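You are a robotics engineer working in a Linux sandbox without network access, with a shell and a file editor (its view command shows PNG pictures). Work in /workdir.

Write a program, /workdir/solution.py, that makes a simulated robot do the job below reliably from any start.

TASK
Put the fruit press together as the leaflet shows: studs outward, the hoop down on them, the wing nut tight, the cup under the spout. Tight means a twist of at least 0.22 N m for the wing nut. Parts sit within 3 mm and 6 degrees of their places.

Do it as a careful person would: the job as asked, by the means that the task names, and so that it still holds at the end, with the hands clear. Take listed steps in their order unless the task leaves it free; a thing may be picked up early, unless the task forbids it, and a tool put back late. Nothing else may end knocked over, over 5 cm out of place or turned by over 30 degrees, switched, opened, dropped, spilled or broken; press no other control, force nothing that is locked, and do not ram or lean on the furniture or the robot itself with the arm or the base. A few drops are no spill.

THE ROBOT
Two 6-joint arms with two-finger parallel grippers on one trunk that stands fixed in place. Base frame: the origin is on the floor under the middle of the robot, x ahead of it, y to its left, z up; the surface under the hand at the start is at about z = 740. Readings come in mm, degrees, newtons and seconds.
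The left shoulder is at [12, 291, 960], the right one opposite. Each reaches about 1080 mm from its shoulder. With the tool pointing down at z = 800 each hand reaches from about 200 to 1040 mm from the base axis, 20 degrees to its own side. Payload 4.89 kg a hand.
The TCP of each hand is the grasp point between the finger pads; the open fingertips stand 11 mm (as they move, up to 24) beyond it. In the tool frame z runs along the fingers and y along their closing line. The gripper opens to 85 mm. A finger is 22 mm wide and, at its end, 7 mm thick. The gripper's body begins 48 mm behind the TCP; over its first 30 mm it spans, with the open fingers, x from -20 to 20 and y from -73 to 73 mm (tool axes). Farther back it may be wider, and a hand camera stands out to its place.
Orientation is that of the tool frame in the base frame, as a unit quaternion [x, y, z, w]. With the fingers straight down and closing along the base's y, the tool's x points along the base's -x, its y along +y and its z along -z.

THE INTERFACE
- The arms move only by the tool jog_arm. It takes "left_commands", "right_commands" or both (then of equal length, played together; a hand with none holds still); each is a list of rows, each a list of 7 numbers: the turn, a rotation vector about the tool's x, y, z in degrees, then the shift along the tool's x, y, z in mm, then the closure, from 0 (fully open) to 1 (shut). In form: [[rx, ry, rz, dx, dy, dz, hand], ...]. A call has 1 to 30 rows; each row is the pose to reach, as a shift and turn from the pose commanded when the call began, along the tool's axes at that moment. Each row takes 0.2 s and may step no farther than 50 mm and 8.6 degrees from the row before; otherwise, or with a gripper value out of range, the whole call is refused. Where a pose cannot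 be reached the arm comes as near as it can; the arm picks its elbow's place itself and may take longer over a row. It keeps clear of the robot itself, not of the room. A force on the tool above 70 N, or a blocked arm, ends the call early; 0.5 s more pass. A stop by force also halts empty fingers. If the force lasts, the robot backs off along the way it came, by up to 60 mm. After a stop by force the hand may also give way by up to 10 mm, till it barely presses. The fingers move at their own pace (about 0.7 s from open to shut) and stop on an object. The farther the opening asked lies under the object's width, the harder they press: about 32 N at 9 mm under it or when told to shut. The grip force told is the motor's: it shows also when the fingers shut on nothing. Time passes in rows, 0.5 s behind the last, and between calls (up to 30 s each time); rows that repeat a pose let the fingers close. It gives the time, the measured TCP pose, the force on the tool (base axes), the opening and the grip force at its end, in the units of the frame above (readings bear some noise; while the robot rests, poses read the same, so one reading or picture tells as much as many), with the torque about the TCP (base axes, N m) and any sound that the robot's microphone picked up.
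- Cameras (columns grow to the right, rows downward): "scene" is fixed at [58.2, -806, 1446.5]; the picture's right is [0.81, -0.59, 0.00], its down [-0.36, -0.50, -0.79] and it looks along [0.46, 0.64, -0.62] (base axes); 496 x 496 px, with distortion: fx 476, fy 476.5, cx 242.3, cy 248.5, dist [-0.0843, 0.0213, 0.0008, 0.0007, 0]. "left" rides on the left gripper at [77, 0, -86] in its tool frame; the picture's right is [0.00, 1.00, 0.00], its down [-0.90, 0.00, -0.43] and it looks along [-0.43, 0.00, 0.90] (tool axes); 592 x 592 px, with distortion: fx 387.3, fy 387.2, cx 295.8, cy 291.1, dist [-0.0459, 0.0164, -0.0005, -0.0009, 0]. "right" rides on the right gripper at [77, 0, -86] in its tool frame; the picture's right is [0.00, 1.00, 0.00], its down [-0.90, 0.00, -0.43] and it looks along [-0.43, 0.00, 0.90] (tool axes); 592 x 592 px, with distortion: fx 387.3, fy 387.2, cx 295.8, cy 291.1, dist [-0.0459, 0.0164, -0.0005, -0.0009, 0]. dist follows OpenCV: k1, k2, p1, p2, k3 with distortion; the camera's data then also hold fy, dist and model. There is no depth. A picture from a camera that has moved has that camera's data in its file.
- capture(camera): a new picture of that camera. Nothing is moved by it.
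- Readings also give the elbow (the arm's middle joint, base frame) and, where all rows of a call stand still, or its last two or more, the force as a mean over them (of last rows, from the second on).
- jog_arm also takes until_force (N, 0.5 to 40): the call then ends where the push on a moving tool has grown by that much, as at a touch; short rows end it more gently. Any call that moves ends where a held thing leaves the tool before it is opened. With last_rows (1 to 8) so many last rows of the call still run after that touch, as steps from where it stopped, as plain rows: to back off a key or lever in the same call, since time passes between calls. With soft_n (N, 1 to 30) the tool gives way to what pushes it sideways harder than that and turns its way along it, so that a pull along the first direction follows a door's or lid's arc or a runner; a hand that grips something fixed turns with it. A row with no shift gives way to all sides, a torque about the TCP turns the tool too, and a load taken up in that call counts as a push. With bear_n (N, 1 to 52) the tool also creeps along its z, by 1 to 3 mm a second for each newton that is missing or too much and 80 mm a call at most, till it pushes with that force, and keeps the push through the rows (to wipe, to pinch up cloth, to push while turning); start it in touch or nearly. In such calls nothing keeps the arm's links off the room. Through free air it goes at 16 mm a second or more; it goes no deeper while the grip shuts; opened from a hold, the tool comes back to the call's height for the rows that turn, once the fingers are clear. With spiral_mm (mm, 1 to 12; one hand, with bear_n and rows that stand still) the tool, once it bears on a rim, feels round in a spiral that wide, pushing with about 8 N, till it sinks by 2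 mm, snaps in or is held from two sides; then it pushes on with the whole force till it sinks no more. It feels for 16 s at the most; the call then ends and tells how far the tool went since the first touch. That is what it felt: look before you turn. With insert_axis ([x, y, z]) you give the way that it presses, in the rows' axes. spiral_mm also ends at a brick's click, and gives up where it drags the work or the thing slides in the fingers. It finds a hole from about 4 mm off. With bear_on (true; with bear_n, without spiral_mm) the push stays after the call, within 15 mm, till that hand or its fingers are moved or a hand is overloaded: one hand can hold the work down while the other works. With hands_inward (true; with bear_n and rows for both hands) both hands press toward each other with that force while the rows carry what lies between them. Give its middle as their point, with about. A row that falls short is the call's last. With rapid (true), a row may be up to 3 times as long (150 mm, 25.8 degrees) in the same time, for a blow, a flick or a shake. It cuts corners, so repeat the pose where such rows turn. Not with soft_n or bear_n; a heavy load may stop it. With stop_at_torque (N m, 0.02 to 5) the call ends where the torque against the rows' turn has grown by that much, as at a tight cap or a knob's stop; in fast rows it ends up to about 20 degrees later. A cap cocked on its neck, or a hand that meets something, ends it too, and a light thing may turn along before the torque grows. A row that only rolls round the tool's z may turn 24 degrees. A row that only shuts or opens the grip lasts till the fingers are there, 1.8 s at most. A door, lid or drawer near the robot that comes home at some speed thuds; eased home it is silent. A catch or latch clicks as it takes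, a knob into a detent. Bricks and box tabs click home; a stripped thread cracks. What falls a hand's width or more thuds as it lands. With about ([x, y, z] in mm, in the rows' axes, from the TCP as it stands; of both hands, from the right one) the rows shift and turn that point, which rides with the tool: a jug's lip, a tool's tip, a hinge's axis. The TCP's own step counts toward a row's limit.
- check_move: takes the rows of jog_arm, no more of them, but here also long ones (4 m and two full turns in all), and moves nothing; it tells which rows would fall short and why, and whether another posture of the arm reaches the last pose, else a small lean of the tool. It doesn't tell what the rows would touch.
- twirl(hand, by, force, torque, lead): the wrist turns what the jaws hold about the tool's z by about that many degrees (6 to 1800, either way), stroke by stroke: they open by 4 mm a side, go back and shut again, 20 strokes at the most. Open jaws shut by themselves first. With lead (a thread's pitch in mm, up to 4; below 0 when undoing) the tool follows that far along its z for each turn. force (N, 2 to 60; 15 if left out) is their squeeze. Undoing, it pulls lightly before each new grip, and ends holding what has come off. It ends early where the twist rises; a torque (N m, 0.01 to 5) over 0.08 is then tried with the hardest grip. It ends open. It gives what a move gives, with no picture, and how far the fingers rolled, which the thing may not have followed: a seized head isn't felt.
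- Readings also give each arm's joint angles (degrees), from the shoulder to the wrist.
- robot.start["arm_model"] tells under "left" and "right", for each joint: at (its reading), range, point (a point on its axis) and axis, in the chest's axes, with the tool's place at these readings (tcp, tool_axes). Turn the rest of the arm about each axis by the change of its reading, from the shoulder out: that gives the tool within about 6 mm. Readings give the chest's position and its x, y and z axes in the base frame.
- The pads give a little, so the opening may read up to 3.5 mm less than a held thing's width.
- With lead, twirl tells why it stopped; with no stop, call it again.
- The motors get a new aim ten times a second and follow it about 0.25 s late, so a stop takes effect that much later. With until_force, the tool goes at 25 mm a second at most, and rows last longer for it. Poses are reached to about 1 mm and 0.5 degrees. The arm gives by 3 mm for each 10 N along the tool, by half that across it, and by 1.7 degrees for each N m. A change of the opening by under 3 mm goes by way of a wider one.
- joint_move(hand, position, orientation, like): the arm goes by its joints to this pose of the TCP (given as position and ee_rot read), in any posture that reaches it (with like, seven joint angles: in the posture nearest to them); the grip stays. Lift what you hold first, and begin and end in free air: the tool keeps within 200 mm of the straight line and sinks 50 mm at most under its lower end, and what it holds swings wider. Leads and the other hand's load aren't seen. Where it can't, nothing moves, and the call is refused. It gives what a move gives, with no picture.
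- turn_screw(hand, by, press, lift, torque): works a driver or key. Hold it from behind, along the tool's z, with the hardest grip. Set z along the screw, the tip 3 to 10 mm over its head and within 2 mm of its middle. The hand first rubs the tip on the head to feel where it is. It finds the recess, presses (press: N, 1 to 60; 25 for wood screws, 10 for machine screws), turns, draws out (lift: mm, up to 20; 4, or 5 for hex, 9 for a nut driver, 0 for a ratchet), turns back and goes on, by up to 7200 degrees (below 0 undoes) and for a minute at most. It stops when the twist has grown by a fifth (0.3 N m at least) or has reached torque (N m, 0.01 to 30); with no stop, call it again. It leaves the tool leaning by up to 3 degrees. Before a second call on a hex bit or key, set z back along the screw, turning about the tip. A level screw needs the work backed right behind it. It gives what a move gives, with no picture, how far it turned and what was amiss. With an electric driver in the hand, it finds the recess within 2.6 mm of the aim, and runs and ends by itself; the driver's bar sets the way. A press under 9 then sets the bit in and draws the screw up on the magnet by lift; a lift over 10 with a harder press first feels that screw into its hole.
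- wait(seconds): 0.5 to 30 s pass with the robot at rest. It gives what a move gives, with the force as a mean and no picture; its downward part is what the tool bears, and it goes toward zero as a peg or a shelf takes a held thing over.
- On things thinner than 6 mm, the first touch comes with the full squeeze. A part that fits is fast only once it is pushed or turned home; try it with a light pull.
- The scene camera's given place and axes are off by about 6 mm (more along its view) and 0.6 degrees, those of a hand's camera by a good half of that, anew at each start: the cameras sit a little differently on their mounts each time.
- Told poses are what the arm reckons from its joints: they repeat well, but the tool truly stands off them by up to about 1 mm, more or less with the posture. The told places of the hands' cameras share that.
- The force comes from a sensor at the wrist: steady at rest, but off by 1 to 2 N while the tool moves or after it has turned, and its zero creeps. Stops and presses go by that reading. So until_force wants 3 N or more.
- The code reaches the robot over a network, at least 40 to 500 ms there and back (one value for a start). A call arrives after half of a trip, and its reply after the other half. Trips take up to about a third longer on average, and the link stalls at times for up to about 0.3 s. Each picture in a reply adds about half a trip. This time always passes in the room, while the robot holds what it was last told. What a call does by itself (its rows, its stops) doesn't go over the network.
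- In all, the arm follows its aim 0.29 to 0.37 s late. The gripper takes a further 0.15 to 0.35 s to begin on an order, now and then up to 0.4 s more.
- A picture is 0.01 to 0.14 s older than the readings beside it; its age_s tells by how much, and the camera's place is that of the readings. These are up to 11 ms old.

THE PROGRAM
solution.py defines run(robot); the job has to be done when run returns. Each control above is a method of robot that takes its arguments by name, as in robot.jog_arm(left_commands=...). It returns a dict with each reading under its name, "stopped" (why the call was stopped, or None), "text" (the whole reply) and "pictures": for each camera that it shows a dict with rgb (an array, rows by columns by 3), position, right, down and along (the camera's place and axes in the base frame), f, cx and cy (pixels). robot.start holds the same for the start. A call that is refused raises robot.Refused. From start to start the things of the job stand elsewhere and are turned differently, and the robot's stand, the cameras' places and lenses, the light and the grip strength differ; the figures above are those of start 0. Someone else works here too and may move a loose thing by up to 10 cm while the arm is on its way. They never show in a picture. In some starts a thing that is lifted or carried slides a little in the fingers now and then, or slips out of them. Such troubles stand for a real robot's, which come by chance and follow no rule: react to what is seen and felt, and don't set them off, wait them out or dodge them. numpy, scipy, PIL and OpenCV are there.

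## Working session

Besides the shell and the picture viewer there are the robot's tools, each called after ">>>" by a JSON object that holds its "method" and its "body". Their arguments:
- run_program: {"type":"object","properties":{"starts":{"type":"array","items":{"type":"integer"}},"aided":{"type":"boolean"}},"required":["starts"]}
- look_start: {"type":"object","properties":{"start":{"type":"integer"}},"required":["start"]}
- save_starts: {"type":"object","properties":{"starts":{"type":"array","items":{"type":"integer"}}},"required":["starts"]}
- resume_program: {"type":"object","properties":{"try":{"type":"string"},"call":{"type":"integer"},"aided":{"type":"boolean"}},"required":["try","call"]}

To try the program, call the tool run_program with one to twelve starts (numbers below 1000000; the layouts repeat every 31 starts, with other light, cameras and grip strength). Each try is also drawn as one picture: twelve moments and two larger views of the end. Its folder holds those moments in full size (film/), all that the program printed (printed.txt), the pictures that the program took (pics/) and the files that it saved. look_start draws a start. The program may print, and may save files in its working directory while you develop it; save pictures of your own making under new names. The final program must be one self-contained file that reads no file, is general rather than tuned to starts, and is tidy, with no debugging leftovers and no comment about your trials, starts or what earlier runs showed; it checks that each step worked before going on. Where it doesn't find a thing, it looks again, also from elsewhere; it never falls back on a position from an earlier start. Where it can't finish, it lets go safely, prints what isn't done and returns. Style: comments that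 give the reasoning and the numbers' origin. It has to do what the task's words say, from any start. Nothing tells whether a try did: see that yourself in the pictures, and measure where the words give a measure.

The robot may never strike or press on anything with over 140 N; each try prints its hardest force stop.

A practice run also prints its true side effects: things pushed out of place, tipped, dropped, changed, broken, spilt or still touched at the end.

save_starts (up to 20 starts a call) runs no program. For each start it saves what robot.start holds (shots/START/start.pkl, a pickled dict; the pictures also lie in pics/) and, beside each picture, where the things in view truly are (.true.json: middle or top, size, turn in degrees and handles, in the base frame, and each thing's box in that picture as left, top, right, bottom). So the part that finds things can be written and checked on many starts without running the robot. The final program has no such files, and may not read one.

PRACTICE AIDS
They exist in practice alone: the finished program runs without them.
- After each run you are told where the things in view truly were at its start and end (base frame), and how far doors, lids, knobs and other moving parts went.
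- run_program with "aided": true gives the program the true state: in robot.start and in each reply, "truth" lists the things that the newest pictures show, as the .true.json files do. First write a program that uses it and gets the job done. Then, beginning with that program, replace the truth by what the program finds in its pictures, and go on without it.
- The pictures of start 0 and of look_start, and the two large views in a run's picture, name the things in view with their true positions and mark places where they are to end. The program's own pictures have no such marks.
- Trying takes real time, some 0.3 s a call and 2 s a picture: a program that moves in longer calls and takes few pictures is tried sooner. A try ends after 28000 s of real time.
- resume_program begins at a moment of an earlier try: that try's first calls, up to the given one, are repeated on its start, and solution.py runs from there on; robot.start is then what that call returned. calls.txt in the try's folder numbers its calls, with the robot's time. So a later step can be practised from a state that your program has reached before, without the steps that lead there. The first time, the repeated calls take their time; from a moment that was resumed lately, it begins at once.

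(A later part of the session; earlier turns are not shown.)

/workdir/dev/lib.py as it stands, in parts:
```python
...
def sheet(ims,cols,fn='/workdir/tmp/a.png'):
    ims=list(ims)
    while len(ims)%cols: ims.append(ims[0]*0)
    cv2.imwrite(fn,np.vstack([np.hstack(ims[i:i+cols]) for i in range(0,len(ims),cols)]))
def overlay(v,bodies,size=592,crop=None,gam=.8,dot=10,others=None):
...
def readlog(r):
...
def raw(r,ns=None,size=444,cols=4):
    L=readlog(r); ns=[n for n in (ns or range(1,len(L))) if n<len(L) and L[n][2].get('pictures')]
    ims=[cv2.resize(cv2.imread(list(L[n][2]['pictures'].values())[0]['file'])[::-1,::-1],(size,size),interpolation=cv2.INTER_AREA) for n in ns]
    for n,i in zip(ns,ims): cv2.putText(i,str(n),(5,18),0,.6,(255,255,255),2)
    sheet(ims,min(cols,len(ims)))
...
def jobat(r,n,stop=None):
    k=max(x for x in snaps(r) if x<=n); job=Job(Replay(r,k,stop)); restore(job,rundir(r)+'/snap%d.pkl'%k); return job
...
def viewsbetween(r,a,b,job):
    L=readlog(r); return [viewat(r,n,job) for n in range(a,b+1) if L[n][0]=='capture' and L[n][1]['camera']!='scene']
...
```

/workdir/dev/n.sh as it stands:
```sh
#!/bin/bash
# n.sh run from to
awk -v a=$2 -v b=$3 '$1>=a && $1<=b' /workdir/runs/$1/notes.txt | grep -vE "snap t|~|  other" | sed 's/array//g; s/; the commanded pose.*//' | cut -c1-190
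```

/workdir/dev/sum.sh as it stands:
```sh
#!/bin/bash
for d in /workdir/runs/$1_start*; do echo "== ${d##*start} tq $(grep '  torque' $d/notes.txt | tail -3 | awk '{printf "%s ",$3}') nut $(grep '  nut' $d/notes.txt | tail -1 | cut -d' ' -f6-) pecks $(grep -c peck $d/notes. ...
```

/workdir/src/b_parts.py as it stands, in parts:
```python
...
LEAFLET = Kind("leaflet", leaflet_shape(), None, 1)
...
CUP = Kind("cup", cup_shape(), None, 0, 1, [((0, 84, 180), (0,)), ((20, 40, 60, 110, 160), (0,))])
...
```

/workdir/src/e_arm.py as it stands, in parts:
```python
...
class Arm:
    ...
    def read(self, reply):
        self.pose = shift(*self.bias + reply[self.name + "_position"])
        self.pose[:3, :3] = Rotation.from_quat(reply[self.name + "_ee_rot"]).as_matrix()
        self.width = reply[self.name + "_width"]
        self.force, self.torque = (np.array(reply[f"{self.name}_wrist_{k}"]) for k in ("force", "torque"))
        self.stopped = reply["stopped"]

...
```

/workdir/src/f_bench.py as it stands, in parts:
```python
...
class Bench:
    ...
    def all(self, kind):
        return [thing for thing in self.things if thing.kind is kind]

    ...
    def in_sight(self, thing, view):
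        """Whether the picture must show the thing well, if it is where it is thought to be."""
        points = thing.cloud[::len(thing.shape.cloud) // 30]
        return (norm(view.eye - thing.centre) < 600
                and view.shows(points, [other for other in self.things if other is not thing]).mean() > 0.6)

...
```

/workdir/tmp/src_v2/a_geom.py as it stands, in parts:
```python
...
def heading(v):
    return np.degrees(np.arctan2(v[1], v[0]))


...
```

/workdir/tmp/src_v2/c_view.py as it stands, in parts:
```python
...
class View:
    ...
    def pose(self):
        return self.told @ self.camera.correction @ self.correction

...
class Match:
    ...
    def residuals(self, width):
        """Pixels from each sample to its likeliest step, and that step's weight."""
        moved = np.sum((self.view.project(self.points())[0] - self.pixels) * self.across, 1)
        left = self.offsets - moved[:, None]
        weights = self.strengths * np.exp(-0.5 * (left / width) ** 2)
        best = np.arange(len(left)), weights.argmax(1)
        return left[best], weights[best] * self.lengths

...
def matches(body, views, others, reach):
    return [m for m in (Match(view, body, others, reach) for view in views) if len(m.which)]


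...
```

>>> {"method": "run_program", "body": {"starts": [203,175,176,177,178,180,185,192,182,183]}}

```text
start 203: the program ran to its end; ended at 1236 s after 596 calls; force stops 0; side effects: none; picture: runs/030_start203/film.png
truly, at the start (base frame, mm): press base middle [610.0, 44.0, 825.0], turned -91.0 degrees; basket stave middle [416.0, 605.0, 789.0], turned -133.0 degrees; basket stave middle [614.0, 266.0, 789.0], turned 64.0 degrees; basket stave middle [328.0, 380.0, 789.0], turned -59.0 degrees; basket stave middle [549.0, 262.0, 789.0], turned -144.0 degrees; basket stave middle [343.0, 237.0, 789.0], turned -146.0 degrees; basket stave middle [486.0, 404.0, 789.0], turned -110.0 degrees; basket stave middle [487.0, 349.0, 789.0], turned -71.0 degrees; basket stave middle [330.0, 303.0, 789.0], turned -40.0 degrees; basket stave middle [716.0, 277.0, 789.0], turned -88.0 degrees; basket stave middle [497.0, 547.0, 789.0], turned 79.0 degrees; iron hoop middle [651.0, 451.0, 748.0], turned 129.0 degrees; half round board middle [351.0, -398.0, 754.0], turned 69.0 degrees; notched block middle [624.0, -460.0, 757.0], turned 131.0 degrees; plain block middle [568.0, -185.0, 757.0], turned -155.0 degrees; half round board middle [459.0, -218.0, 754.0], turned -75.0 degrees
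truly, at the end (base frame, mm): press base middle [610.0, 44.0, 825.0], turned -91.0 degrees; basket stave middle [680.0, 127.0, 853.0], turned 125.0 degrees; basket stave middle [584.0, 1.0, 853.0], turned -19.0 degrees; basket stave middle [544.0, 130.0, 853.0], turned -127.0 degrees; basket stave middle [541.0, 32.0, 853.0], turned -55.0 degrees; basket stave middle [587.0, 160.0, 853.0], turned -163.0 degrees; basket stave middle [694.0, 77.0, 853.0], turned 89.0 degrees; basket stave middle [638.0, 159.0, 853.0], turned 161.0 degrees; basket stave middle [528.0, 81.0, 853.0], turned -90.0 degrees; basket stave middle [634.0, -1.0, 853.0], turned 17.0 degrees; basket stave middle [677.0, 29.0, 853.0], turned 53.0 degrees; iron hoop middle [610.0, 80.0, 878.0], turned 91.0 degrees; half round board middle [571.0, 80.0, 818.0], turned 89.0 degrees; notched block middle [610.0, 108.0, 835.0], turned 89.0 degrees; plain block middle [583.0, 78.0, 861.0], turned -179.0 degrees; half round board middle [651.0, 80.0, 818.0], turned -91.0 degrees
The press is put together.

start 175: the program ran to its end; ended at 1466 s after 687 calls; force stops 0; side effects: none; picture: runs/030_start175/film.png
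truly, at the start (base frame, mm): press base middle [520.0, -6.0, 825.0], turned -90.0 degrees; basket stave middle [374.0, 564.0, 789.0], turned -73.0 degrees; basket stave middle [354.0, 427.0, 799.0], turned -83.0 degrees; basket stave middle [330.0, 524.0, 789.0], turned -121.0 degrees; basket stave middle [294.0, 250.0, 789.0], turned 83.0 degrees; basket stave middle [278.0, 313.0, 789.0], turned 65.0 degrees; basket stave middle [281.0, 379.0, 789.0], turned -34.0 degrees; basket stave middle [620.0, 431.0, 789.0], turned -150.0 degrees; basket stave middle [456.0, 480.0, 789.0], turned 46.0 degrees; basket stave middle [385.0, 265.0, 799.0], turned -90.0 degrees; basket stave middle [318.0, 172.0, 789.0], turned -171.0 degrees; iron hoop middle [525.0, 274.0, 748.0], turned -7.0 degrees; half round board middle [331.0, -324.0, 754.0], turned -98.0 degrees; notched block middle [525.0, -222.0, 757.0], turned -139.0 degrees; plain block middle [553.0, -344.0, 757.0], turned -14.0 degrees; half round board middle [426.0, -313.0, 754.0], turned -93.0 degrees
truly, at the end (base frame, mm): press base middle [520.0, -6.0, 825.0], turned -90.0 degrees; basket stave middle [546.0, -49.0, 853.0], turned 19.0 degrees; basket stave middle [453.0, 79.0, 853.0], turned -126.0 degrees; basket stave middle [588.0, 79.0, 853.0], turned 127.0 degrees; basket stave middle [495.0, 109.0, 853.0], turned -162.0 degrees; basket stave middle [453.0, -19.0, 853.0], turned -54.0 degrees; basket stave middle [495.0, -50.0, 853.0], turned -18.0 degrees; basket stave middle [603.0, 29.0, 853.0], turned 90.0 degrees; basket stave middle [588.0, -19.0, 853.0], turned 54.0 degrees; basket stave middle [437.0, 30.0, 853.0], turned -90.0 degrees; basket stave middle [546.0, 109.0, 853.0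], turned 162.0 degrees; iron hoop middle [519.0, 29.0, 878.0], turned 14.0 degrees; half round board middle [481.0, 30.0, 818.0], turned 90.0 degrees; notched block middle [519.0, 58.0, 835.0], turned -89.0 degrees; plain block middle [492.0, 29.0, 861.0], turned 1.0 degrees; half round board middle [558.0, 31.0, 818.0], turned -90.0 degrees
Trying again: a part is stuck in the rack.
Trying again: a part is stuck in the rack.
Trying again: the hoop does not sit right.
The press is put together.

start 176: the program ran to its end; ended at 1617 s after 702 calls; force stops 0; side effects: none; picture: runs/030_start176/film.png
truly, at the start (base frame, mm): press base middle [626.0, -118.0, 825.0], turned -91.0 degrees; basket stave middle [416.0, 383.0, 789.0], turned -89.0 degrees; basket stave middle [563.0, 393.0, 789.0], turned 16.0 degrees; basket stave middle [757.0, 369.0, 789.0], turned -70.0 degrees; basket stave middle [390.0, 266.0, 789.0], turned 118.0 degrees; basket stave middle [462.0, 418.0, 789.0], turned 5.0 degrees; basket stave middle [582.0, 86.0, 789.0], turned 76.0 degrees; basket stave middle [402.0, 447.0, 789.0], turned 104.0 degrees; basket stave middle [536.0, 89.0, 789.0], turned 112.0 degrees; basket stave middle [664.0, 94.0, 789.0], turned -108.0 degrees; iron hoop middle [657.0, 219.0, 748.0], turned -91.0 degrees; half round board middle [422.0, -456.0, 754.0], turned 69.0 degrees; notched block middle [769.0, -360.0, 757.0], turned -161.0 degrees; plain block middle [545.0, -393.0, 757.0], turned 25.0 degrees; half round board middle [564.0, -563.0, 754.0], turned -102.0 degrees; notched block middle [654.0, -405.0, 757.0], turned -67.0 degrees
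truly, at the end (base frame, mm): press base middle [626.0, -118.0, 825.0], turned -91.0 degrees; basket stave middle [711.0, -83.0, 853.0], turned 89.0 degrees; basket stave middle [600.0, -161.0, 853.0], turned -19.0 degrees; basket stave middle [652.0, -161.0, 853.0], turned 17.0 degrees; basket stave middle [654.0, -2.0, 853.0], turned 161.0 degrees; basket stave middle [602.0, -2.0, 853.0], turned -163.0 degrees; basket stave middle [694.0, -131.0, 853.0], turned 53.0 degrees; basket stave middle [543.0, -80.0, 853.0], turned -91.0 degrees; basket stave middle [695.0, -34.0, 853.0], turned 125.0 degrees; basket stave middle [559.0, -129.0, 853.0], turned -55.0 degrees; basket stave middle [560.0, -32.0, 853.0], turned -127.0 degrees; iron hoop middle [627.0, -81.0, 878.0], turned -95.0 degrees; half round board middle [588.0, -81.0, 818.0], turned 90.0 degrees; notched block middle [628.0, -109.0, 835.0], turned -91.0 degrees; plain block middle [599.0, -82.0, 861.0], turned -179.0 degrees; half round board middle [665.0, -81.0, 818.0], turned -91.0 degrees
Trying again: the stave does not go in.
Trying again: the hoop does not sit right.
The press is put together.

start 177: the program ran to its end; ended at 1456 s after 785 calls; force stops 0; side effects: none; picture: runs/030_start177/film.png
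truly, at the start (base frame, mm): press base middle [586.0, 49.0, 825.0], turned -91.0 degrees; basket stave middle [338.0, 389.0, 789.0], turned 105.0 degrees; basket stave middle [402.0, 196.0, 789.0], turned 151.0 degrees; basket stave middle [339.0, 248.0, 789.0], turned -97.0 degrees; basket stave middle [654.0, 238.0, 789.0], turned -41.0 degrees; basket stave middle [359.0, 13.0, 789.0], turned -61.0 degrees; basket stave middle [328.0, 480.0, 789.0], turned -35.0 degrees; basket stave middle [514.0, 505.0, 789.0], turned 154.0 degrees; basket stave middle [503.0, 558.0, 789.0], turned 40.0 degrees; basket stave middle [450.0, 521.0, 789.0], turned -26.0 degrees; basket stave middle [340.0, 325.0, 789.0], turned 107.0 degrees; iron hoop middle [595.0, 365.0, 748.0], turned -90.0 degrees; half round board middle [369.0, -238.0, 754.0], turned -86.0 degrees; notched block middle [679.0, -203.0, 757.0], turned -69.0 degrees; plain block middle [678.0, -285.0, 757.0], turned 107.0 degrees; half round board middle [538.0, -281.0, 754.0], turned -87.0 degrees
truly, at the end (base frame, mm): press base middle [586.0, 49.0, 825.0], turned -91.0 degrees; basket stave middle [518.0, 37.0, 853.0], turned -54.0 degrees; basket stave middle [520.0, 135.0, 853.0], turned -126.0 degrees; basket stave middle [613.0, 164.0, 853.0], turned 162.0 degrees; basket stave middle [612.0, 6.0, 853.0], turned 17.0 degrees; basket stave middle [503.0, 85.0, 853.0], turned -90.0 degrees; basket stave middle [560.0, 6.0, 853.0], turned -19.0 degrees; basket stave middle [670.0, 84.0, 853.0], turned 89.0 degrees; basket stave middle [653.0, 36.0, 853.0], turned 53.0 degrees; basket stave middle [654.0, 133.0, 853.0], turned 125.0 degrees; basket stave middle [562.0, 165.0, 853.0], turned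 -163.0 degrees; iron hoop middle [586.0, 84.0, 878.0], turned -91.0 degrees; half round board middle [547.0, 85.0, 818.0], turned 90.0 degrees; notched block middle [587.0, 58.0, 835.0], turned -90.0 degrees; plain block middle [558.0, 84.0, 861.0], turned -178.0 degrees; half round board middle [624.0, 86.0, 818.0], turned -91.0 degrees
Trying again: the right arm stopped short: stopped in row 12 (right hand): the held thing left the tool; the commanded pose is now the measured one.
The press is put together.

start 178: the program ran to its end; ended at 1572 s after 804 calls; force stops 0; side effects: none; picture: runs/030_start178/film.png
truly, at the start (base frame, mm): press base middle [770.0, -56.0, 825.0], turned -90.0 degrees; basket stave middle [731.0, 476.0, 789.0], turned 79.0 degrees; basket stave middle [601.0, 152.0, 799.0], turned -76.0 degrees; basket stave middle [816.0, 143.0, 789.0], turned -95.0 degrees; basket stave middle [715.0, 320.0, 789.0], turned -49.0 degrees; basket stave middle [559.0, -25.0, 789.0], turned -66.0 degrees; basket stave middle [738.0, 215.0, 789.0], turned 47.0 degrees; basket stave middle [528.0, 333.0, 789.0], turned 14.0 degrees; basket stave middle [703.0, 156.0, 789.0], turned -116.0 degrees; basket stave middle [955.0, 51.0, 789.0], turned -173.0 degrees; basket stave middle [647.0, 454.0, 789.0], turned -38.0 degrees; iron hoop middle [973.0, 298.0, 748.0], turned -162.0 degrees; half round board middle [604.0, -319.0, 754.0], turned 3.0 degrees; notched block middle [857.0, -306.0, 757.0], turned -110.0 degrees; plain block middle [853.0, -423.0, 757.0], turned -13.0 degrees; half round board middle [682.0, -511.0, 754.0], turned -66.0 degrees
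truly, at the end (base frame, mm): press base middle [770.0, -56.0, 825.0], turned -90.0 degrees; basket stave middle [838.0, 29.0, 853.0], turned 126.0 degrees; basket stave middle [703.0, 28.0, 853.0], turned -126.0 degrees; basket stave middle [703.0, -69.0, 853.0], turned -54.0 degrees; basket stave middle [796.0, 60.0, 853.0], turned 162.0 degrees; basket stave middle [838.0, -69.0, 853.0], turned 54.0 degrees; basket stave middle [796.0, -100.0, 853.0], turned 18.0 degrees; basket stave middle [744.0, -100.0, 853.0], turned -18.0 degrees; basket stave middle [744.0, 59.0, 853.0], turned -162.0 degrees; basket stave middle [686.0, -20.0, 853.0], turned -90.0 degrees; basket stave middle [853.0, -20.0, 853.0], turned 90.0 degrees; iron hoop middle [770.0, -20.0, 878.0], turned -74.0 degrees; half round board middle [731.0, -20.0, 818.0], turned 91.0 degrees; notched block middle [769.0, 7.0, 835.0], turned -89.0 degrees; plain block middle [799.0, -19.0, 861.0], turned 4.0 degrees; half round board middle [810.0, -19.0, 818.0], turned -89.0 degrees
Trying again: the stave does not go in.
Trying again: the hoop does not sit right.
The press is put together.

start 180: the program ran to its end; ended at 1239 s after 606 calls; force stops 0; side effects: none; picture: runs/030_start180/film.png
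truly, at the start (base frame, mm): press base middle [770.0, -56.0, 825.0], turned -90.0 degrees; basket stave middle [773.0, 476.0, 789.0], turned 92.0 degrees; basket stave middle [567.0, 412.0, 789.0], turned -7.0 degrees; basket stave middle [671.0, 342.0, 789.0], turned -70.0 degrees; basket stave middle [523.0, 306.0, 789.0], turned -96.0 degrees; basket stave middle [695.0, 144.0, 789.0], turned 161.0 degrees; basket stave middle [719.0, 450.0, 789.0], turned 167.0 degrees; basket stave middle [765.0, 149.0, 789.0], turned 171.0 degrees; basket stave middle [582.0, 487.0, 789.0], turned -112.0 degrees; basket stave middle [829.0, 140.0, 789.0], turned -121.0 degrees; basket stave middle [531.0, 161.0, 789.0], turned 119.0 degrees; iron hoop middle [803.0, 282.0, 748.0], turned -99.0 degrees; half round board middle [571.0, -358.0, 754.0], turned -98.0 degrees; notched block middle [818.0, -292.0, 757.0], turned 84.0 degrees; plain block middle [827.0, -361.0, 757.0], turned -97.0 degrees; half round board middle [663.0, -391.0, 754.0], turned -88.0 degrees
truly, at the end (base frame, mm): press base middle [770.0, -56.0, 825.0], turned -90.0 degrees; basket stave middle [796.0, 59.0, 853.0], turned 162.0 degrees; basket stave middle [854.0, -20.0, 853.0], turned 90.0 degrees; basket stave middle [744.0, 59.0, 853.0], turned -162.0 degrees; basket stave middle [703.0, -69.0, 853.0], turned -54.0 degrees; basket stave middle [745.0, -99.0, 853.0], turned -18.0 degrees; basket stave middle [795.0, -99.0, 853.0], turned 18.0 degrees; basket stave middle [687.0, -20.0, 853.0], turned -90.0 degrees; basket stave middle [838.0, 29.0, 853.0], turned 126.0 degrees; basket stave middle [702.0, 29.0, 853.0], turned -126.0 degrees; basket stave middle [837.0, -69.0, 853.0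], turned 54.0 degrees; iron hoop middle [770.0, -20.0, 878.0], turned -117.0 degrees; half round board middle [731.0, -20.0, 818.0], turned 90.0 degrees; notched block middle [771.0, -47.0, 835.0], turned 90.0 degrees; plain block middle [742.0, -21.0, 861.0], turned 1.0 degrees; half round board middle [809.0, -19.0, 818.0], turned -90.0 degrees
The press is put together.

start 185: the program ran to its end; ended at 1205 s after 586 calls; force stops 0; side effects: none; picture: runs/030_start185/film.png
truly, at the start (base frame, mm): press base middle [781.0, -68.0, 825.0], turned -82.0 degrees; basket stave middle [677.0, 514.0, 789.0], turned -98.0 degrees; basket stave middle [711.0, 193.0, 789.0], turned 172.0 degrees; basket stave middle [777.0, 192.0, 789.0], turned -33.0 degrees; basket stave middle [612.0, 353.0, 799.0], turned -81.0 degrees; basket stave middle [731.0, 324.0, 789.0], turned -51.0 degrees; basket stave middle [709.0, 375.0, 789.0], turned 169.0 degrees; basket stave middle [873.0, 157.0, 789.0], turned -101.0 degrees; basket stave middle [528.0, 224.0, 789.0], turned -22.0 degrees; basket stave middle [678.0, 455.0, 789.0], turned -175.0 degrees; basket stave middle [529.0, 154.0, 789.0], turned 1.0 degrees; iron hoop middle [919.0, 335.0, 748.0], turned -4.0 degrees; half round board middle [586.0, -374.0, 754.0], turned -111.0 degrees; notched block middle [842.0, -283.0, 757.0], turned 81.0 degrees; plain block middle [794.0, -370.0, 757.0], turned -78.0 degrees; half round board middle [688.0, -516.0, 754.0], turned -89.0 degrees
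truly, at the end (base frame, mm): press base middle [781.0, -68.0, 825.0], turned -82.0 degrees; basket stave middle [859.0, -20.0, 853.0], turned 98.0 degrees; basket stave middle [762.0, -114.0, 853.0], turned -10.0 degrees; basket stave middle [716.0, -90.0, 853.0], turned -45.0 degrees; basket stave middle [790.0, 51.0, 853.0], turned 170.0 degrees; basket stave middle [738.0, 43.0, 853.0], turned -153.0 degrees; basket stave middle [702.0, 6.0, 853.0], turned -118.0 degrees; basket stave middle [693.0, -44.0, 853.0], turned -82.0 degrees; basket stave middle [813.0, -107.0, 853.0], turned 26.0 degrees; basket stave middle [836.0, 26.0, 853.0], turned 134.0 degrees; basket stave middle [850.0, -71.0, 853.0], turned 62.0 degrees; iron hoop middle [776.0, -32.0, 878.0], turned -35.0 degrees; half round board middle [737.0, -38.0, 818.0], turned 99.0 degrees; notched block middle [780.0, -60.0, 835.0], turned 99.0 degrees; plain block middle [748.0, -36.0, 861.0], turned 10.0 degrees; half round board middle [815.0, -25.0, 818.0], turned -82.0 degrees
The press is put together.

start 192: the program ran to its end; ended at 1673 s after 871 calls; force stops 0; side effects: none; picture: runs/030_start192/film.png
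truly, at the start (base frame, mm): press base middle [911.0, -102.0, 825.0], turned -91.0 degrees; basket stave middle [805.0, 375.0, 789.0], turned -29.0 degrees; basket stave middle [979.0, 154.0, 789.0], turned -168.0 degrees; basket stave middle [665.0, 242.0, 789.0], turned -60.0 degrees; basket stave middle [713.0, 405.0, 789.0], turned 36.0 degrees; basket stave middle [679.0, 186.0, 789.0], turned 138.0 degrees; basket stave middle [830.0, 271.0, 789.0], turned 97.0 degrees; basket stave middle [676.0, 311.0, 789.0], turned -100.0 degrees; basket stave middle [890.0, 139.0, 789.0], turned 13.0 degrees; basket stave middle [756.0, 95.0, 799.0], turned -107.0 degrees; basket stave middle [795.0, 434.0, 789.0], turned -21.0 degrees; iron hoop middle [955.0, 305.0, 748.0], turned -179.0 degrees; half round board middle [796.0, -400.0, 754.0], turned -85.0 degrees; notched block middle [917.0, -506.0, 757.0], turned 74.0 degrees; plain block middle [801.0, -296.0, 757.0], turned 84.0 degrees; half round board middle [1062.0, -547.0, 754.0], turned -64.0 degrees
truly, at the end (base frame, mm): press base middle [911.0, -102.0, 825.0], turned -91.0 degrees; basket stave middle [843.0, -113.0, 853.0], turned -55.0 degrees; basket stave middle [829.0, -64.0, 853.0], turned -91.0 degrees; basket stave middle [980.0, -19.0, 853.0], turned 125.0 degrees; basket stave middle [935.0, -146.0, 853.0], turned 16.0 degrees; basket stave middle [995.0, -68.0, 853.0], turned 88.0 degrees; basket stave middle [846.0, -15.0, 853.0], turned -127.0 degrees; basket stave middle [940.0, 13.0, 853.0], turned 161.0 degrees; basket stave middle [978.0, -116.0, 853.0], turned 53.0 degrees; basket stave middle [884.0, -144.0, 853.0], turned -19.0 degrees; basket stave middle [887.0, 13.0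, 853.0], turned -163.0 degrees; iron hoop middle [911.0, -66.0, 878.0], turned -179.0 degrees; half round board middle [951.0, -67.0, 818.0], turned -91.0 degrees; notched block middle [911.0, -38.0, 835.0], turned 89.0 degrees; plain block middle [883.0, -66.0, 861.0], turned 1.0 degrees; half round board middle [872.0, -66.0, 818.0], turned 88.0 degrees
Trying again: the notched block is not where it was.
The press is put together.

start 182: the program ran to its end; ended at 1845 s after 768 calls; force stops 0; side effects: none; picture: runs/030_start182/film.png
truly, at the start (base frame, mm): press base middle [751.0, 164.0, 825.0], turned -90.0 degrees; basket stave middle [492.0, 400.0, 789.0], turned 127.0 degrees; basket stave middle [681.0, 645.0, 789.0], turned 50.0 degrees; basket stave middle [481.0, 470.0, 789.0], turned 29.0 degrees; basket stave middle [527.0, 661.0, 789.0], turned -50.0 degrees; basket stave middle [814.0, 353.0, 789.0], turned 3.0 degrees; basket stave middle [651.0, 521.0, 789.0], turned -178.0 degrees; basket stave middle [751.0, 359.0, 789.0], turned -180.0 degrees; basket stave middle [644.0, 461.0, 789.0], turned -109.0 degrees; basket stave middle [608.0, 289.0, 747.0], turned 12.0 degrees; basket stave middle [528.0, 88.0, 789.0], turned -77.0 degrees; iron hoop middle [797.0, 484.0, 748.0], turned 7.0 degrees; half round board middle [534.0, -154.0, 754.0], turned 80.0 degrees; notched block middle [770.0, -96.0, 757.0], turned -105.0 degrees; plain block middle [752.0, -169.0, 757.0], turned -91.0 degrees; half round board middle [642.0, -151.0, 754.0], turned -96.0 degrees
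truly, at the end (base frame, mm): press base middle [751.0, 164.0, 825.0], turned -90.0 degrees; basket stave middle [776.0, 280.0, 853.0], turned 163.0 degrees; basket stave middle [818.0, 152.0, 853.0], turned 55.0 degrees; basket stave middle [726.0, 120.0, 853.0], turned -18.0 degrees; basket stave middle [778.0, 121.0, 853.0], turned 18.0 degrees; basket stave middle [684.0, 151.0, 853.0], turned -54.0 degrees; basket stave middle [818.0, 250.0, 853.0], turned 126.0 degrees; basket stave middle [683.0, 248.0, 853.0], turned -125.0 degrees; basket stave middle [834.0, 200.0, 853.0], turned 90.0 degrees; basket stave middle [668.0, 199.0, 853.0], turned -89.0 degrees; basket stave middle [724.0, 279.0, 853.0], turned -162.0 degrees; iron hoop middle [750.0, 200.0, 878.0], turned 7.0 degrees; half round board middle [712.0, 200.0, 818.0], turned 90.0 degrees; plain block middle [779.0, 202.0, 861.0], turned -176.0 degrees; half round board middle [790.0, 201.0, 818.0], turned -88.0 degrees; notched block middle [753.0, 172.0, 835.0], turned 92.0 degrees
Trying again: the left arm stopped short: stopped in row 13 (left hand): the held thing left the tool; the commanded pose is now the measured one.
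Trying again: the left arm stopped short: stopped in row 11 (left hand): the held thing left the tool; the commanded pose is now the measured one.
Trying again: the left arm stopped short: stopped in row 8 (left hand): the held thing left the tool; the commanded pose is now the measured one.
Trying again: the left arm stopped short: stopped in row 14 (left hand): the held thing left the tool; the commanded pose is now the measured one.
Not done: cup

start 183: the program ran to its end; ended at 1558 s after 598 calls; force stops 0; side effects: none; picture: runs/030_start183/film.png
truly, at the start (base frame, mm): press base middle [790.0, -61.0, 825.0], turned -88.0 degrees; basket stave middle [752.0, 375.0, 752.0], turned 122.0 degrees; basket stave middle [733.0, 384.0, 756.0], turned 126.0 degrees; basket stave middle [859.0, 152.0, 789.0], turned 56.0 degrees; basket stave middle [798.0, 138.0, 789.0], turned -106.0 degrees; basket stave middle [713.0, 196.0, 789.0], turned -136.0 degrees; basket stave middle [612.0, 297.0, 799.0], turned 109.0 degrees; basket stave middle [529.0, 201.0, 789.0], turned -72.0 degrees; basket stave middle [637.0, 496.0, 789.0], turned 126.0 degrees; basket stave middle [725.0, 408.0, 789.0], turned -59.0 degrees; basket stave middle [558.0, -59.0, 789.0], turned -122.0 degrees; iron hoop middle [881.0, 313.0, 748.0], turned -108.0 degrees; half round board middle [573.0, -375.0, 754.0], turned 66.0 degrees; notched block middle [591.0, -256.0, 757.0], turned 87.0 degrees; plain block middle [827.0, -357.0, 757.0], turned -90.0 degrees; half round board middle [707.0, -318.0, 754.0], turned -91.0 degrees
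truly, at the end (base frame, mm): press base middle [790.0, -61.0, 825.0], turned -88.0 degrees; basket stave middle [872.0, -22.0, 853.0], turned 93.0 degrees; basket stave middle [818.0, -104.0, 853.0], turned 20.0 degrees; basket stave middle [724.0, -77.0, 853.0], turned -52.0 degrees; basket stave middle [719.0, 21.0, 853.0], turned -124.0 degrees; basket stave middle [759.0, 52.0, 853.0], turned -160.0 degrees; basket stave middle [811.0, 55.0, 853.0], turned 164.0 degrees; basket stave middle [857.0, -72.0, 853.0], turned 56.0 degrees; basket stave middle [854.0, 26.0, 853.0], turned 128.0 degrees; basket stave middle [766.0, -106.0, 853.0], turned -16.0 degrees; basket stave middle [619.0, -324.0, 789.0], turned -150.0 degrees; iron hoop middle [881.0, 313.0, 748.0], turned -108.0 degrees; half round board middle [750.0, -27.0, 818.0], turned 93.0 degrees; notched block middle [787.0, 3.0, 835.0], turned 93.0 degrees; plain block middle [760.0, -27.0, 861.0], turned -177.0 degrees; half round board middle [827.0, -23.0, 818.0], turned -87.0 degrees
Trying again: the fingers missed the pressure plate.
Trying again: the right arm stopped short: stopped in row 17 (right hand): the held thing left the tool; the commanded pose is now the measured one.
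Trying again: the stave is not where it was.
Trying again: the stave is not where it was.
Trying again: the fingers missed the stave.
Not done: stave, hoop, wing nut, cup
```

```bash
cd /workdir; dev/sum.sh 030; grep -h -A3 "  nudge " runs/030*/notes.txt | grep -v press | cut -c1-100
```

```text
== 175 tq 0.01 0.22 0.72  nut [-0.1 -0.4 0.2] 0.69 pecks 22 w 238:1.00 277:1.20 396:0.30  real 2251 cpu 84
242  a part is stuck in the rack;281  a part is stuck in the rack;427  the hoop does not sit right;
== 176 tq 0.05 0.04 0.37  nut [0.1 0 0.6] 0.73 pecks 39 w  real 2132 cpu 81
272  the stave does not go in;494  the hoop does not sit right;
== 177 tq 0.04 -0.03 0.32  nut [-0.1 -0.2 -0.2] 0.69 pecks 28 w  real 2495 cpu 85
425   row 12 (right hand): the held thing left the tool;
== 178 tq 0.03 0.14 0.30  nut [0.2 0 0.5] 0.74 pecks 39 w 316:0.80  real 2374 cpu 83
442  the stave does not go in;496  the hoop does not sit right;
== 180 tq 0.03 0.06 0.42  nut [0.2 -0.4 0.4] 0.70 pecks 20 w  real 1750 cpu 76

== 182 tq 0.01 0.03 0.42  nut [-0.1 0.1 0.1] 0.69 pecks 21 w  real 2561 cpu 340
175   row 13 (left hand): the held thing left the tool;342   row 11 (left hand): the held thing left the tool;470   row 8 (left hand): the held thing left the tool;648   row 14 (left hand): the held thing left the tool;661 gone cup [719.3 423.3 757.3] 0.01;661 no move cup;698 no move cup;734 no move cup;
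== 183 tq  nut  pecks 17 w 366:1.40  real 2051 cpu 416
164  the fingers missed the pressure plate;175 gone pressure plate [604.4 65.8 749] 0.03;216 gone stave [769.8 380.7 749.3] 0.40;277   row 17 (right hand): the held thing left the tool;287  the stave is not where it was;498 gone stave [589.4 37.7 752.9] 0.06;529  the stave is not where it was;553  the fingers missed the stave;575 gone stave [675.9 -292.7 752.6] 0.14;
== 185 tq 0.04 0.04 0.45  nut [-0.2 0 0.1] 0.66 pecks 20 w 262:0.40  real 1719 cpu 80

== 192 tq 0.06 0.20 0.39  nut [-0.4 -0.1 -0.2] 0.67 pecks 27 w 370:0.90  real 2350 cpu 92
101  the notched block is not where it was;
== 203 tq 0.04 0.04 0.36  nut [-0.2 0.1 0.4] 0.65 pecks 23 w  real 1831 cpu 81

434   nudge [-0.5 -0.8]
442   sits [-0.7 0.3 0.1 0 -0.1 -0.5] 0.71 0.00
442   nudged True
--
501   nudge [0.7 0.9]
511   sits [-0.2 0.2 0 0.1 -0.1 0.1] 0.87 0.00
511   nudged True
--
502   nudge [0.1 1.6]
510   sits [0.1 0.4 0.2 0 -0.1 -0.1] 0.71 0.00
510   nudged True
```

```bash
cd /workdir; dev/n.sh 030_start182 636 800; echo; dev/n.sh 030_start183 484 600 | grep -v "  press"; sed -n 1,60p dev/lib.py
```

```text
639   press [0.1 -0.8 0.2 -0.1 -0.1 0] 0.61
639   nut 1.20 [-0.1 0.1 0.1] 0.69
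642 pick left cup 56 tilt 15 [-0.4 1.2] 0.67 0.00
646   width 55.20 56
648 STOPPED stopped in row 14 (left hand): the held thing left the tool
648 TROUBLE the left arm stopped short: stopped in row 14 (left hand): the held thing left the tool
661 gone cup [719.3 423.3 757.3] 0.01
661 gather [('cup', ([930., 237., 770.]), ([-0. ,  1. ,  0.2]), 0.62)] missing []
661 no move cup
698 gather [] missing []
698 no move cup
734 gather [] missing []
734 no move cup
767 gather [] missing []
768 END real 2561 cpu 340 clock 1845

498 gone stave [589.4 37.7 752.9] 0.06
498 gather [('stave', ([640.,  38., 753.]), ([-0.5, -0.9, -0.1]), 0.59)] missing []
505 studied [639.8 37.8 751] [-1.6 -9.8 -1.5] 0.81 0.13
511 pick right stave 31.40 tilt 40 [0.3 1.3] 0.63 0.42
515   width 32.10 31.40
516   aside [616.4 -326.6 740] [0 0 1]
520   load [1.2 -0.2 0.5 0 -0.1 -0.1] 0.61 0.61 
529 pick right stave 9.80 tilt 0 [0.4 0.2] 0.00 0.42
529 TROUBLE the stave is not where it was
535 gather [('stave', ([ 693., -281.,  752.]), ([ 0.3, -0.9,  0.1]), 0.57)] missing []
542 studied [694.2 -281 749.3] [-4.3 -9 -1.1] 0.51 0.11
544 pick right stave 31.40 tilt 44 [-5.9 -2.6] 0.53 0.58
546 pick right stave 31.40 tilt 44 [-3.9 -2.4] 0.52 1.02
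548 pick right stave 31.40 tilt 44 [-0.6 -0.2] 0.58 1.48
552   width 21.60 31.40
553 TROUBLE the fingers missed the stave
575 gone stave [675.9 -292.7 752.6] 0.14
575 gather [('stave', ([ 694., -281.,  748.]), ([-0. , -1. ,  0.1]), 0.77)] missing []
582 studied [693.8 -280.4 748] [0 -9.9 1.1] 0.80 1.30
584 pick right stave 31.40 tilt 39 [0.1 0] 0.79 2.10
588   width 32.10 31.40
589   aside [620.7 -327.7 740] [0 0 1]
592   load [0.2 -0.1 -0.4 -0.3 -0.4 0] 0.61 0.61 
598 END real 2051 cpu 416 clock 1558
import sys,pickle,time,glob,os
for f in sorted(glob.glob('/workdir/src/[a-z]_*.py')): exec(compile(open(f).read(),f,'exec'))
np.set_printoptions(suppress=True,precision=2,linewidth=160)
def sheet(ims,cols,fn='/workdir/tmp/a.png'):
    ims=list(ims)
    while len(ims)%cols: ims.append(ims[0]*0)
    cv2.imwrite(fn,np.vstack([np.hstack(ims[i:i+cols]) for i in range(0,len(ims),cols)]))
def overlay(v,bodies,size=592,crop=None,gam=.8,dot=10,others=None):
    c,s=np.array([296,296.]),296
    if crop is not None: c=v.project(np.array(crop[:3],float))[0]; s=crop[3]*387/norm(v.eye-crop[:3])
    k=size/(2*s); M=np.array([[-k,0,size/2+k*c[0]],[0,-k,size/2+k*c[1]]])
    im=cv2.warpAffine((255*(v.image[:,:,::-1]/255.)**gam).astype(np.uint8),M,(size,size),flags=cv2.INTER_CUBIC)
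    for i,b in enumerate(bodies):
        for m in matches(b,[v],others or bodies,2):
            for p in m.pixels@M[:,:2].T+M[:,2]: cv2.circle(im,(int(p[0]*16),int(p[1]*16)),dot,[(0,255,0),(255,255,0),(255,0,255),(255,100,50)][i%4],-1,cv2.LINE_AA,4)
    return im
def loadsurvey(s):
    D=pickle.load(open(sorted(glob.glob(f'/workdir/runs/0[01][089]_start{s}/log.pkl'))[0],'rb'))
    C={h:Camera() for h in HANDS}; V=[]
    for l in D['log']:
        T=np.eye(4); T[:3,3],T[:3,:3]=l['pose']
        V.append(View(l['pic'],C[l['h']],Body(hand_shape(85),T)))
    return D,C,V
KINDS={k.name:k for k in list(globals().values()) if isinstance(k,Kind)}
def loadworld(s):
    D,C,V=loadsurvey(s); W=pickle.load(open(f'/workdir/tmp/world{s}.pkl','rb'))
    for h in C: C[h].correction=W['mounts'][h]
    return D,C,V,[Thing(KINDS[n],p) for n,p in W['things']]
exec(compile(open('/workdir/dev/z_dev.py').read(),'z_dev','exec')); _QUIET[0]=False
np.set_printoptions(suppress=True,precision=2,linewidth=160)
def rundir(r): return sorted(glob.glob(f'/workdir/runs/{r}*'),key=len)[0] if not os.path.isdir(r) else r
@functools.lru_cache(4)
def readlog(r):
    f=open(rundir(r)+'/log.pkl','rb'); L=[]
    while 1:
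        try: L.append(pickle.load(f))
        except EOFError: break
    L=[l for l in L if not isinstance(l[2],str)]
    for k in ('left','right','scene'):
        P=[l[2]['pictures'][k] for l in L if k in (l[2].get('pictures') or {})]
        for p,fn in zip(P[::-1],sorted(glob.glob(rundir(r)+f'/pics/*_{k}.png'),key=lambda x:-int(os.path.basename(x).split('_')[0]))): p['file']=fn
    return L
def withpics(r,n,reply):
    reply=dict(reply)
    if reply.get('pictures'): reply['pictures']={k:dict(v,rgb=cv2.imread(v['file'])[:,:,::-1]) for k,v in reply['pictures'].items()}
    return reply
def raw(r,ns=None,size=444,cols=4):
    L=readlog(r); ns=[n for n in (ns or range(1,len(L))) if n<len(L) and L[n][2].get('pictures')]
    ims=[cv2.resize(cv2.imread(list(L[n][2]['pictures'].values())[0]['file'])[::-1,::-1],(size,size),interpolation=cv2.INTER_AREA) for n in ns]
    for n,i in zip(ns,ims): cv2.putText(i,str(n),(5,18),0,.6,(255,255,255),2)
    sheet(ims,min(cols,len(ims)))
class EndOfLog(BaseException): pass
class Replay:
    """Gives back the recorded replies from call n on, whatever is asked."""
    class Refused(Exception): pass
    def __init__(s,r,n=0,stop=None):
        s.r=r; s.L=readlog(r); _N[0]=n; s.stop=stop or len(s.L)-1
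        s.start={}
        for l in s.L[:n+1]: s.start.update(l[2])
    def __getattr__(s,name):
```

View /workdir/runs/030_start182/film.png

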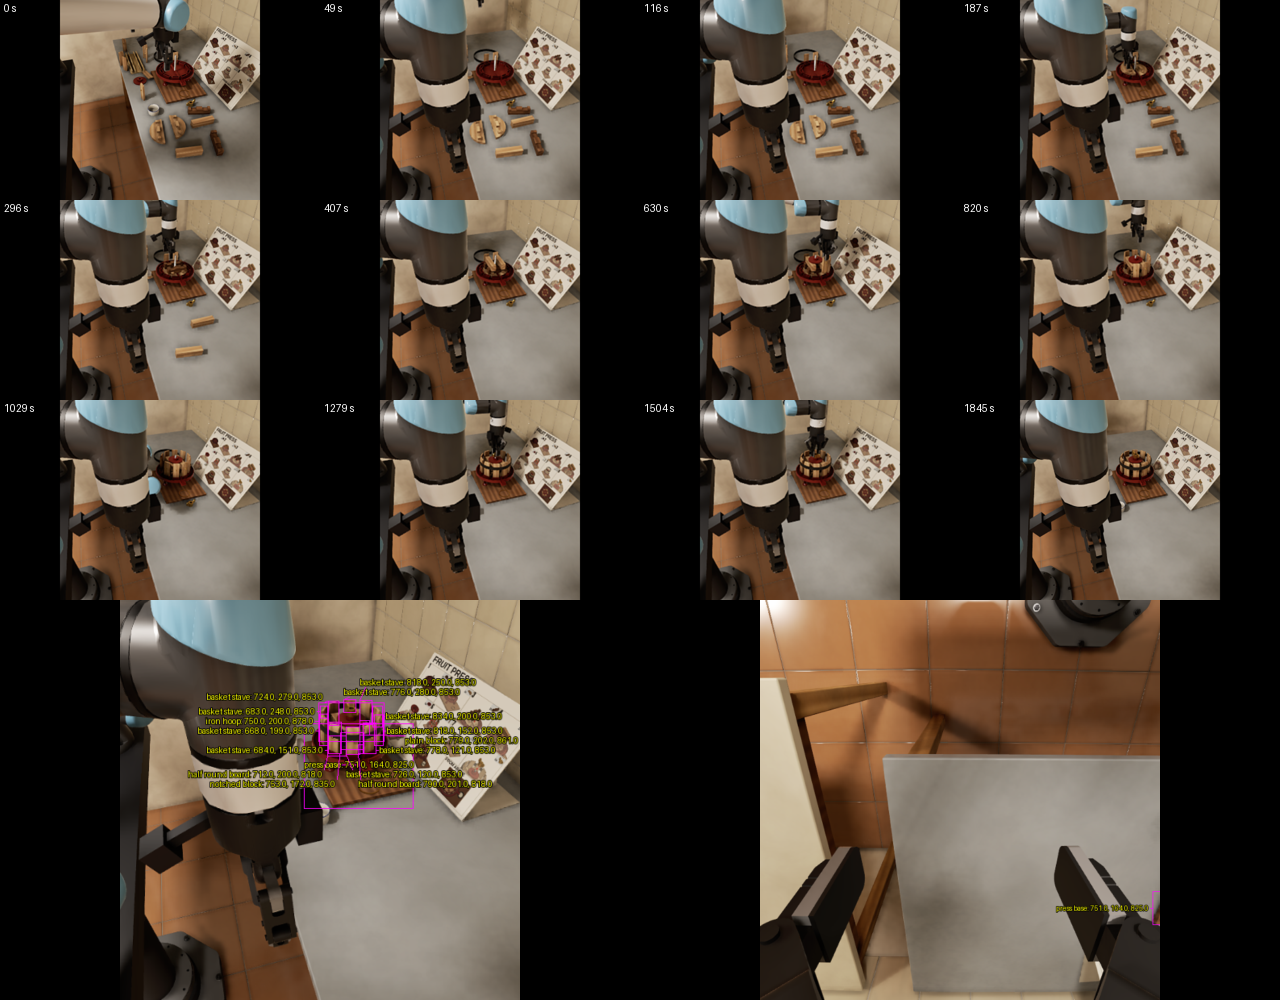

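```bash
cd /workdir; sed -n 60,100p dev/lib.py; cat > tmp/t.py <<'EOF'
exec(open('/workdir/dev/lib.py').read())
r='030_start182'; L=readlog(r)
for n in range(644,656): print(n,L[n][0],L[n][2]['left_position'],L[n][2]['left_width'],L[n][2]['left_grip_force'],L[n][2]['stopped'],L[n][2]['clock'])
print(L[648][2]['text'][:400])
raw(r,range(655,670),size=400,cols=3)
EOF
python tmp/t.py
```

```text
    def __getattr__(s,name):
        def call(**kw):
            if _N[0]>=s.stop or s.L[_N[0]+1][0]!=name: raise EndOfLog(_N[0],name)
            _N[0]+=1; return withpics(s.r,_N[0],s.L[_N[0]][2])
        return call
def snaps(r): return sorted(int(os.path.basename(f)[4:-4]) for f in glob.glob(rundir(r)+'/snap*.pkl'))
def jobat(r,n,stop=None):
    k=max(x for x in snaps(r) if x<=n); job=Job(Replay(r,k,stop)); restore(job,rundir(r)+'/snap%d.pkl'%k); return job
def viewat(r,n,job=None):
    job=job or jobat(r,max(n,snaps(r)[0])); L=readlog(r); rep=withpics(r,n,L[n][2]); h=list(rep['pictures'])[0]; a=job.bench.arms[HANDS.index(h)]
    st={}
    for l in L[:n+1]: st.update(l[2])
    a.read(st); return View(rep['pictures'][h],a.camera,a.hand())
def at(r,n):
    """job, arm, view at picture n"""
    job=Job(Replay(r,n)); restore(job,rundir(r)+'/at/%d.pkl'%n); v=viewat(r,n,job)
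    return job,[a for a in job.bench.arms if a.camera is v.camera][0],v
def viewsbetween(r,a,b,job):
    L=readlog(r); return [viewat(r,n,job) for n in range(a,b+1) if L[n][0]=='capture' and L[n][1]['camera']!='scene']
def truthfit(kind,c,V,known,play=ANYHOW):
    """best pose of a thing near a point, searched with no colour or confirmation tests"""
    S=Search(V,[t for t in known if t.kind is PRESS],np.r_[c[:2],TABLE+2]-(80,80,0),np.r_[c[:2],TABLE+150]+(80,80,0),Body(Shape(200).box(0,1500,-1200,1200,600,1200).finish(),np.eye(4)))
    return S
644 jog_arm [551.6, -24.0, 801.3] 76.3 0.0 None 1550.4
645 jog_arm [552.0, -24.2, 773.9] 76.3 0.1 None 1552.9
646 jog_arm [552.0, -24.2, 774.0] 55.2 27.3 None 1555.4
647 jog_arm [551.8, -24.1, 793.9] 55.2 27.6 None 1557.1
648 jog_arm [638.8, -8.6, 868.6] 48.7 0.2 stopped in row 14 (left hand): the held thing left the tool; the commanded pose is now the measured one 1560.7
649 jog_arm [718.0, 424.6, 983.4] 46.1 0.0 None 1565.4
650 jog_arm [718.4, 424.2, 804.0] 46.1 0.0 None 1568.4
651 jog_arm [718.2, 423.7, 794.1] 46.1 0.0 None 1570.1
652 jog_arm [718.2, 423.6, 769.1] 46.1 0.1 None 1575.2
653 jog_arm [718.3, 423.6, 769.1] 58.8 0.1 None 1576.8
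654 jog_arm [718.3, 423.9, 819.2] 58.8 0.1 None 1578.9
655 jog_arm [718.3, 423.8, 819.1] 84.7 0.2 None 1580.8
clock: 1560.7
left_position: [638.8, -8.6, 868.6]
left_ee_rot: [-0.067, 0.995, 0.002, 0.077]
left_wrist_force: [4.7, 0.0, 0.5]
left_wrist_torque: [-0.01, 0.63, 0.03]
left_width: 48.7
left_grip_force: 0.2
left_joint angles: [27.4, 35.9, 0.0, 86.4, 129.7, 94.7, 34.8]
left_elbow: [277.9, 298.9, 1303.9]
right_position: [399.5, -460.2, 1099.2]
right_ee_rot: [0.002, 1.0, -0.001, 0.0]
right_wrist_force: 
```

View /workdir/tmp/a.png

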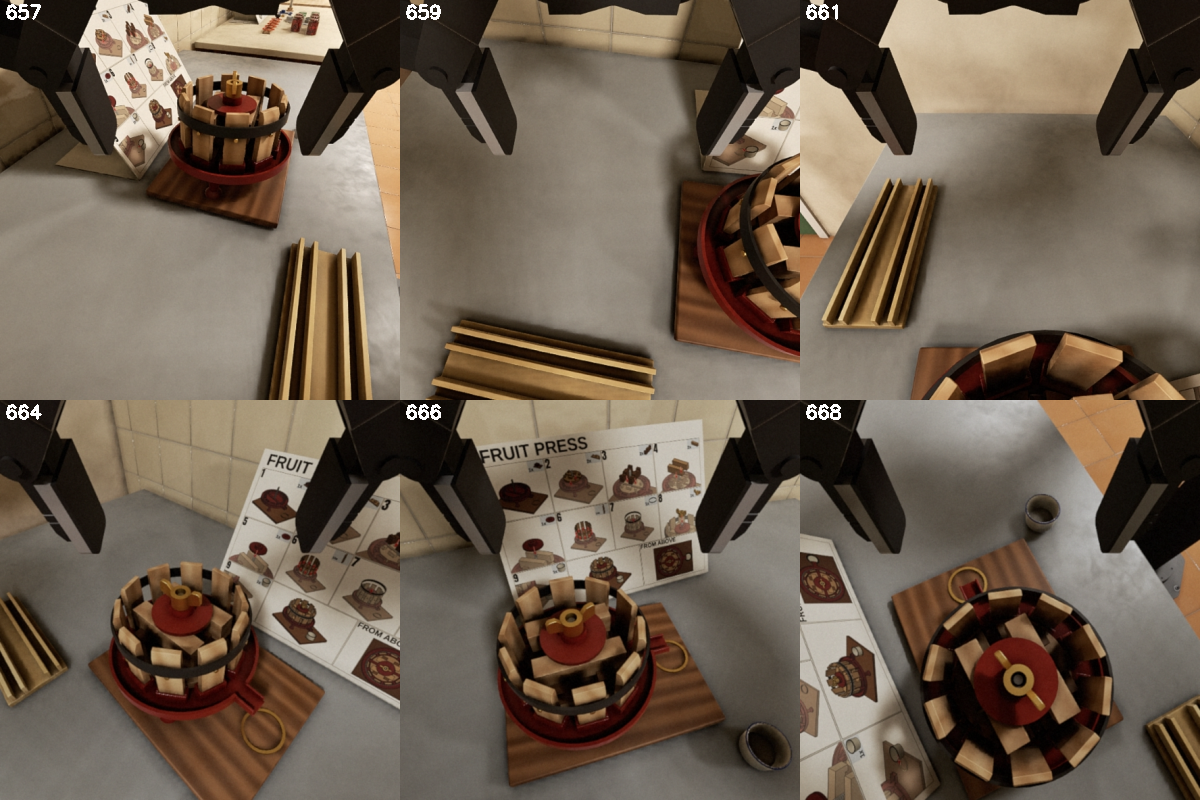

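```bash
cd /workdir; cat > tmp/t.py <<'EOF'
exec(open('/workdir/dev/lib.py').read())
r='030_start182'; job=jobat(r,661); b=job.bench
for t in b.things:
    if not t.seat: print(t.kind.name,t.centre,heading(t.pose[:,0]))
cup=b.all(CUP)[0]
V=viewsbetween(r,656,668,job)
for v in V: print([(len(m.which),m.residuals(1.2)[1].sum().round(1)) for m in matches(cup,[v],b.things,3)],b.in_sight(cup,v))
sheet([overlay(v,[cup]+b.all(LEAFLET),400,(*cup.centre,130),others=b.things) for v in V],3)
EOF
python tmp/t.py
```

```text
press [751.12 166.   823.9 ] -89.67547149485321
leaflet [1009.2    83.01  872.64] 4.7110321263193216
rack [563.28 467.21 752.79] 89.97327575397821
cup [929.78 237.34 769.67] 122.36716837895472
[(61, np.float64(32.2))] False
[(101, np.float64(42.2))] False
[] False
[(4, np.float64(1.0))] False
[(14, np.float64(3.4))] False
[(101, np.float64(20.3))] False
```

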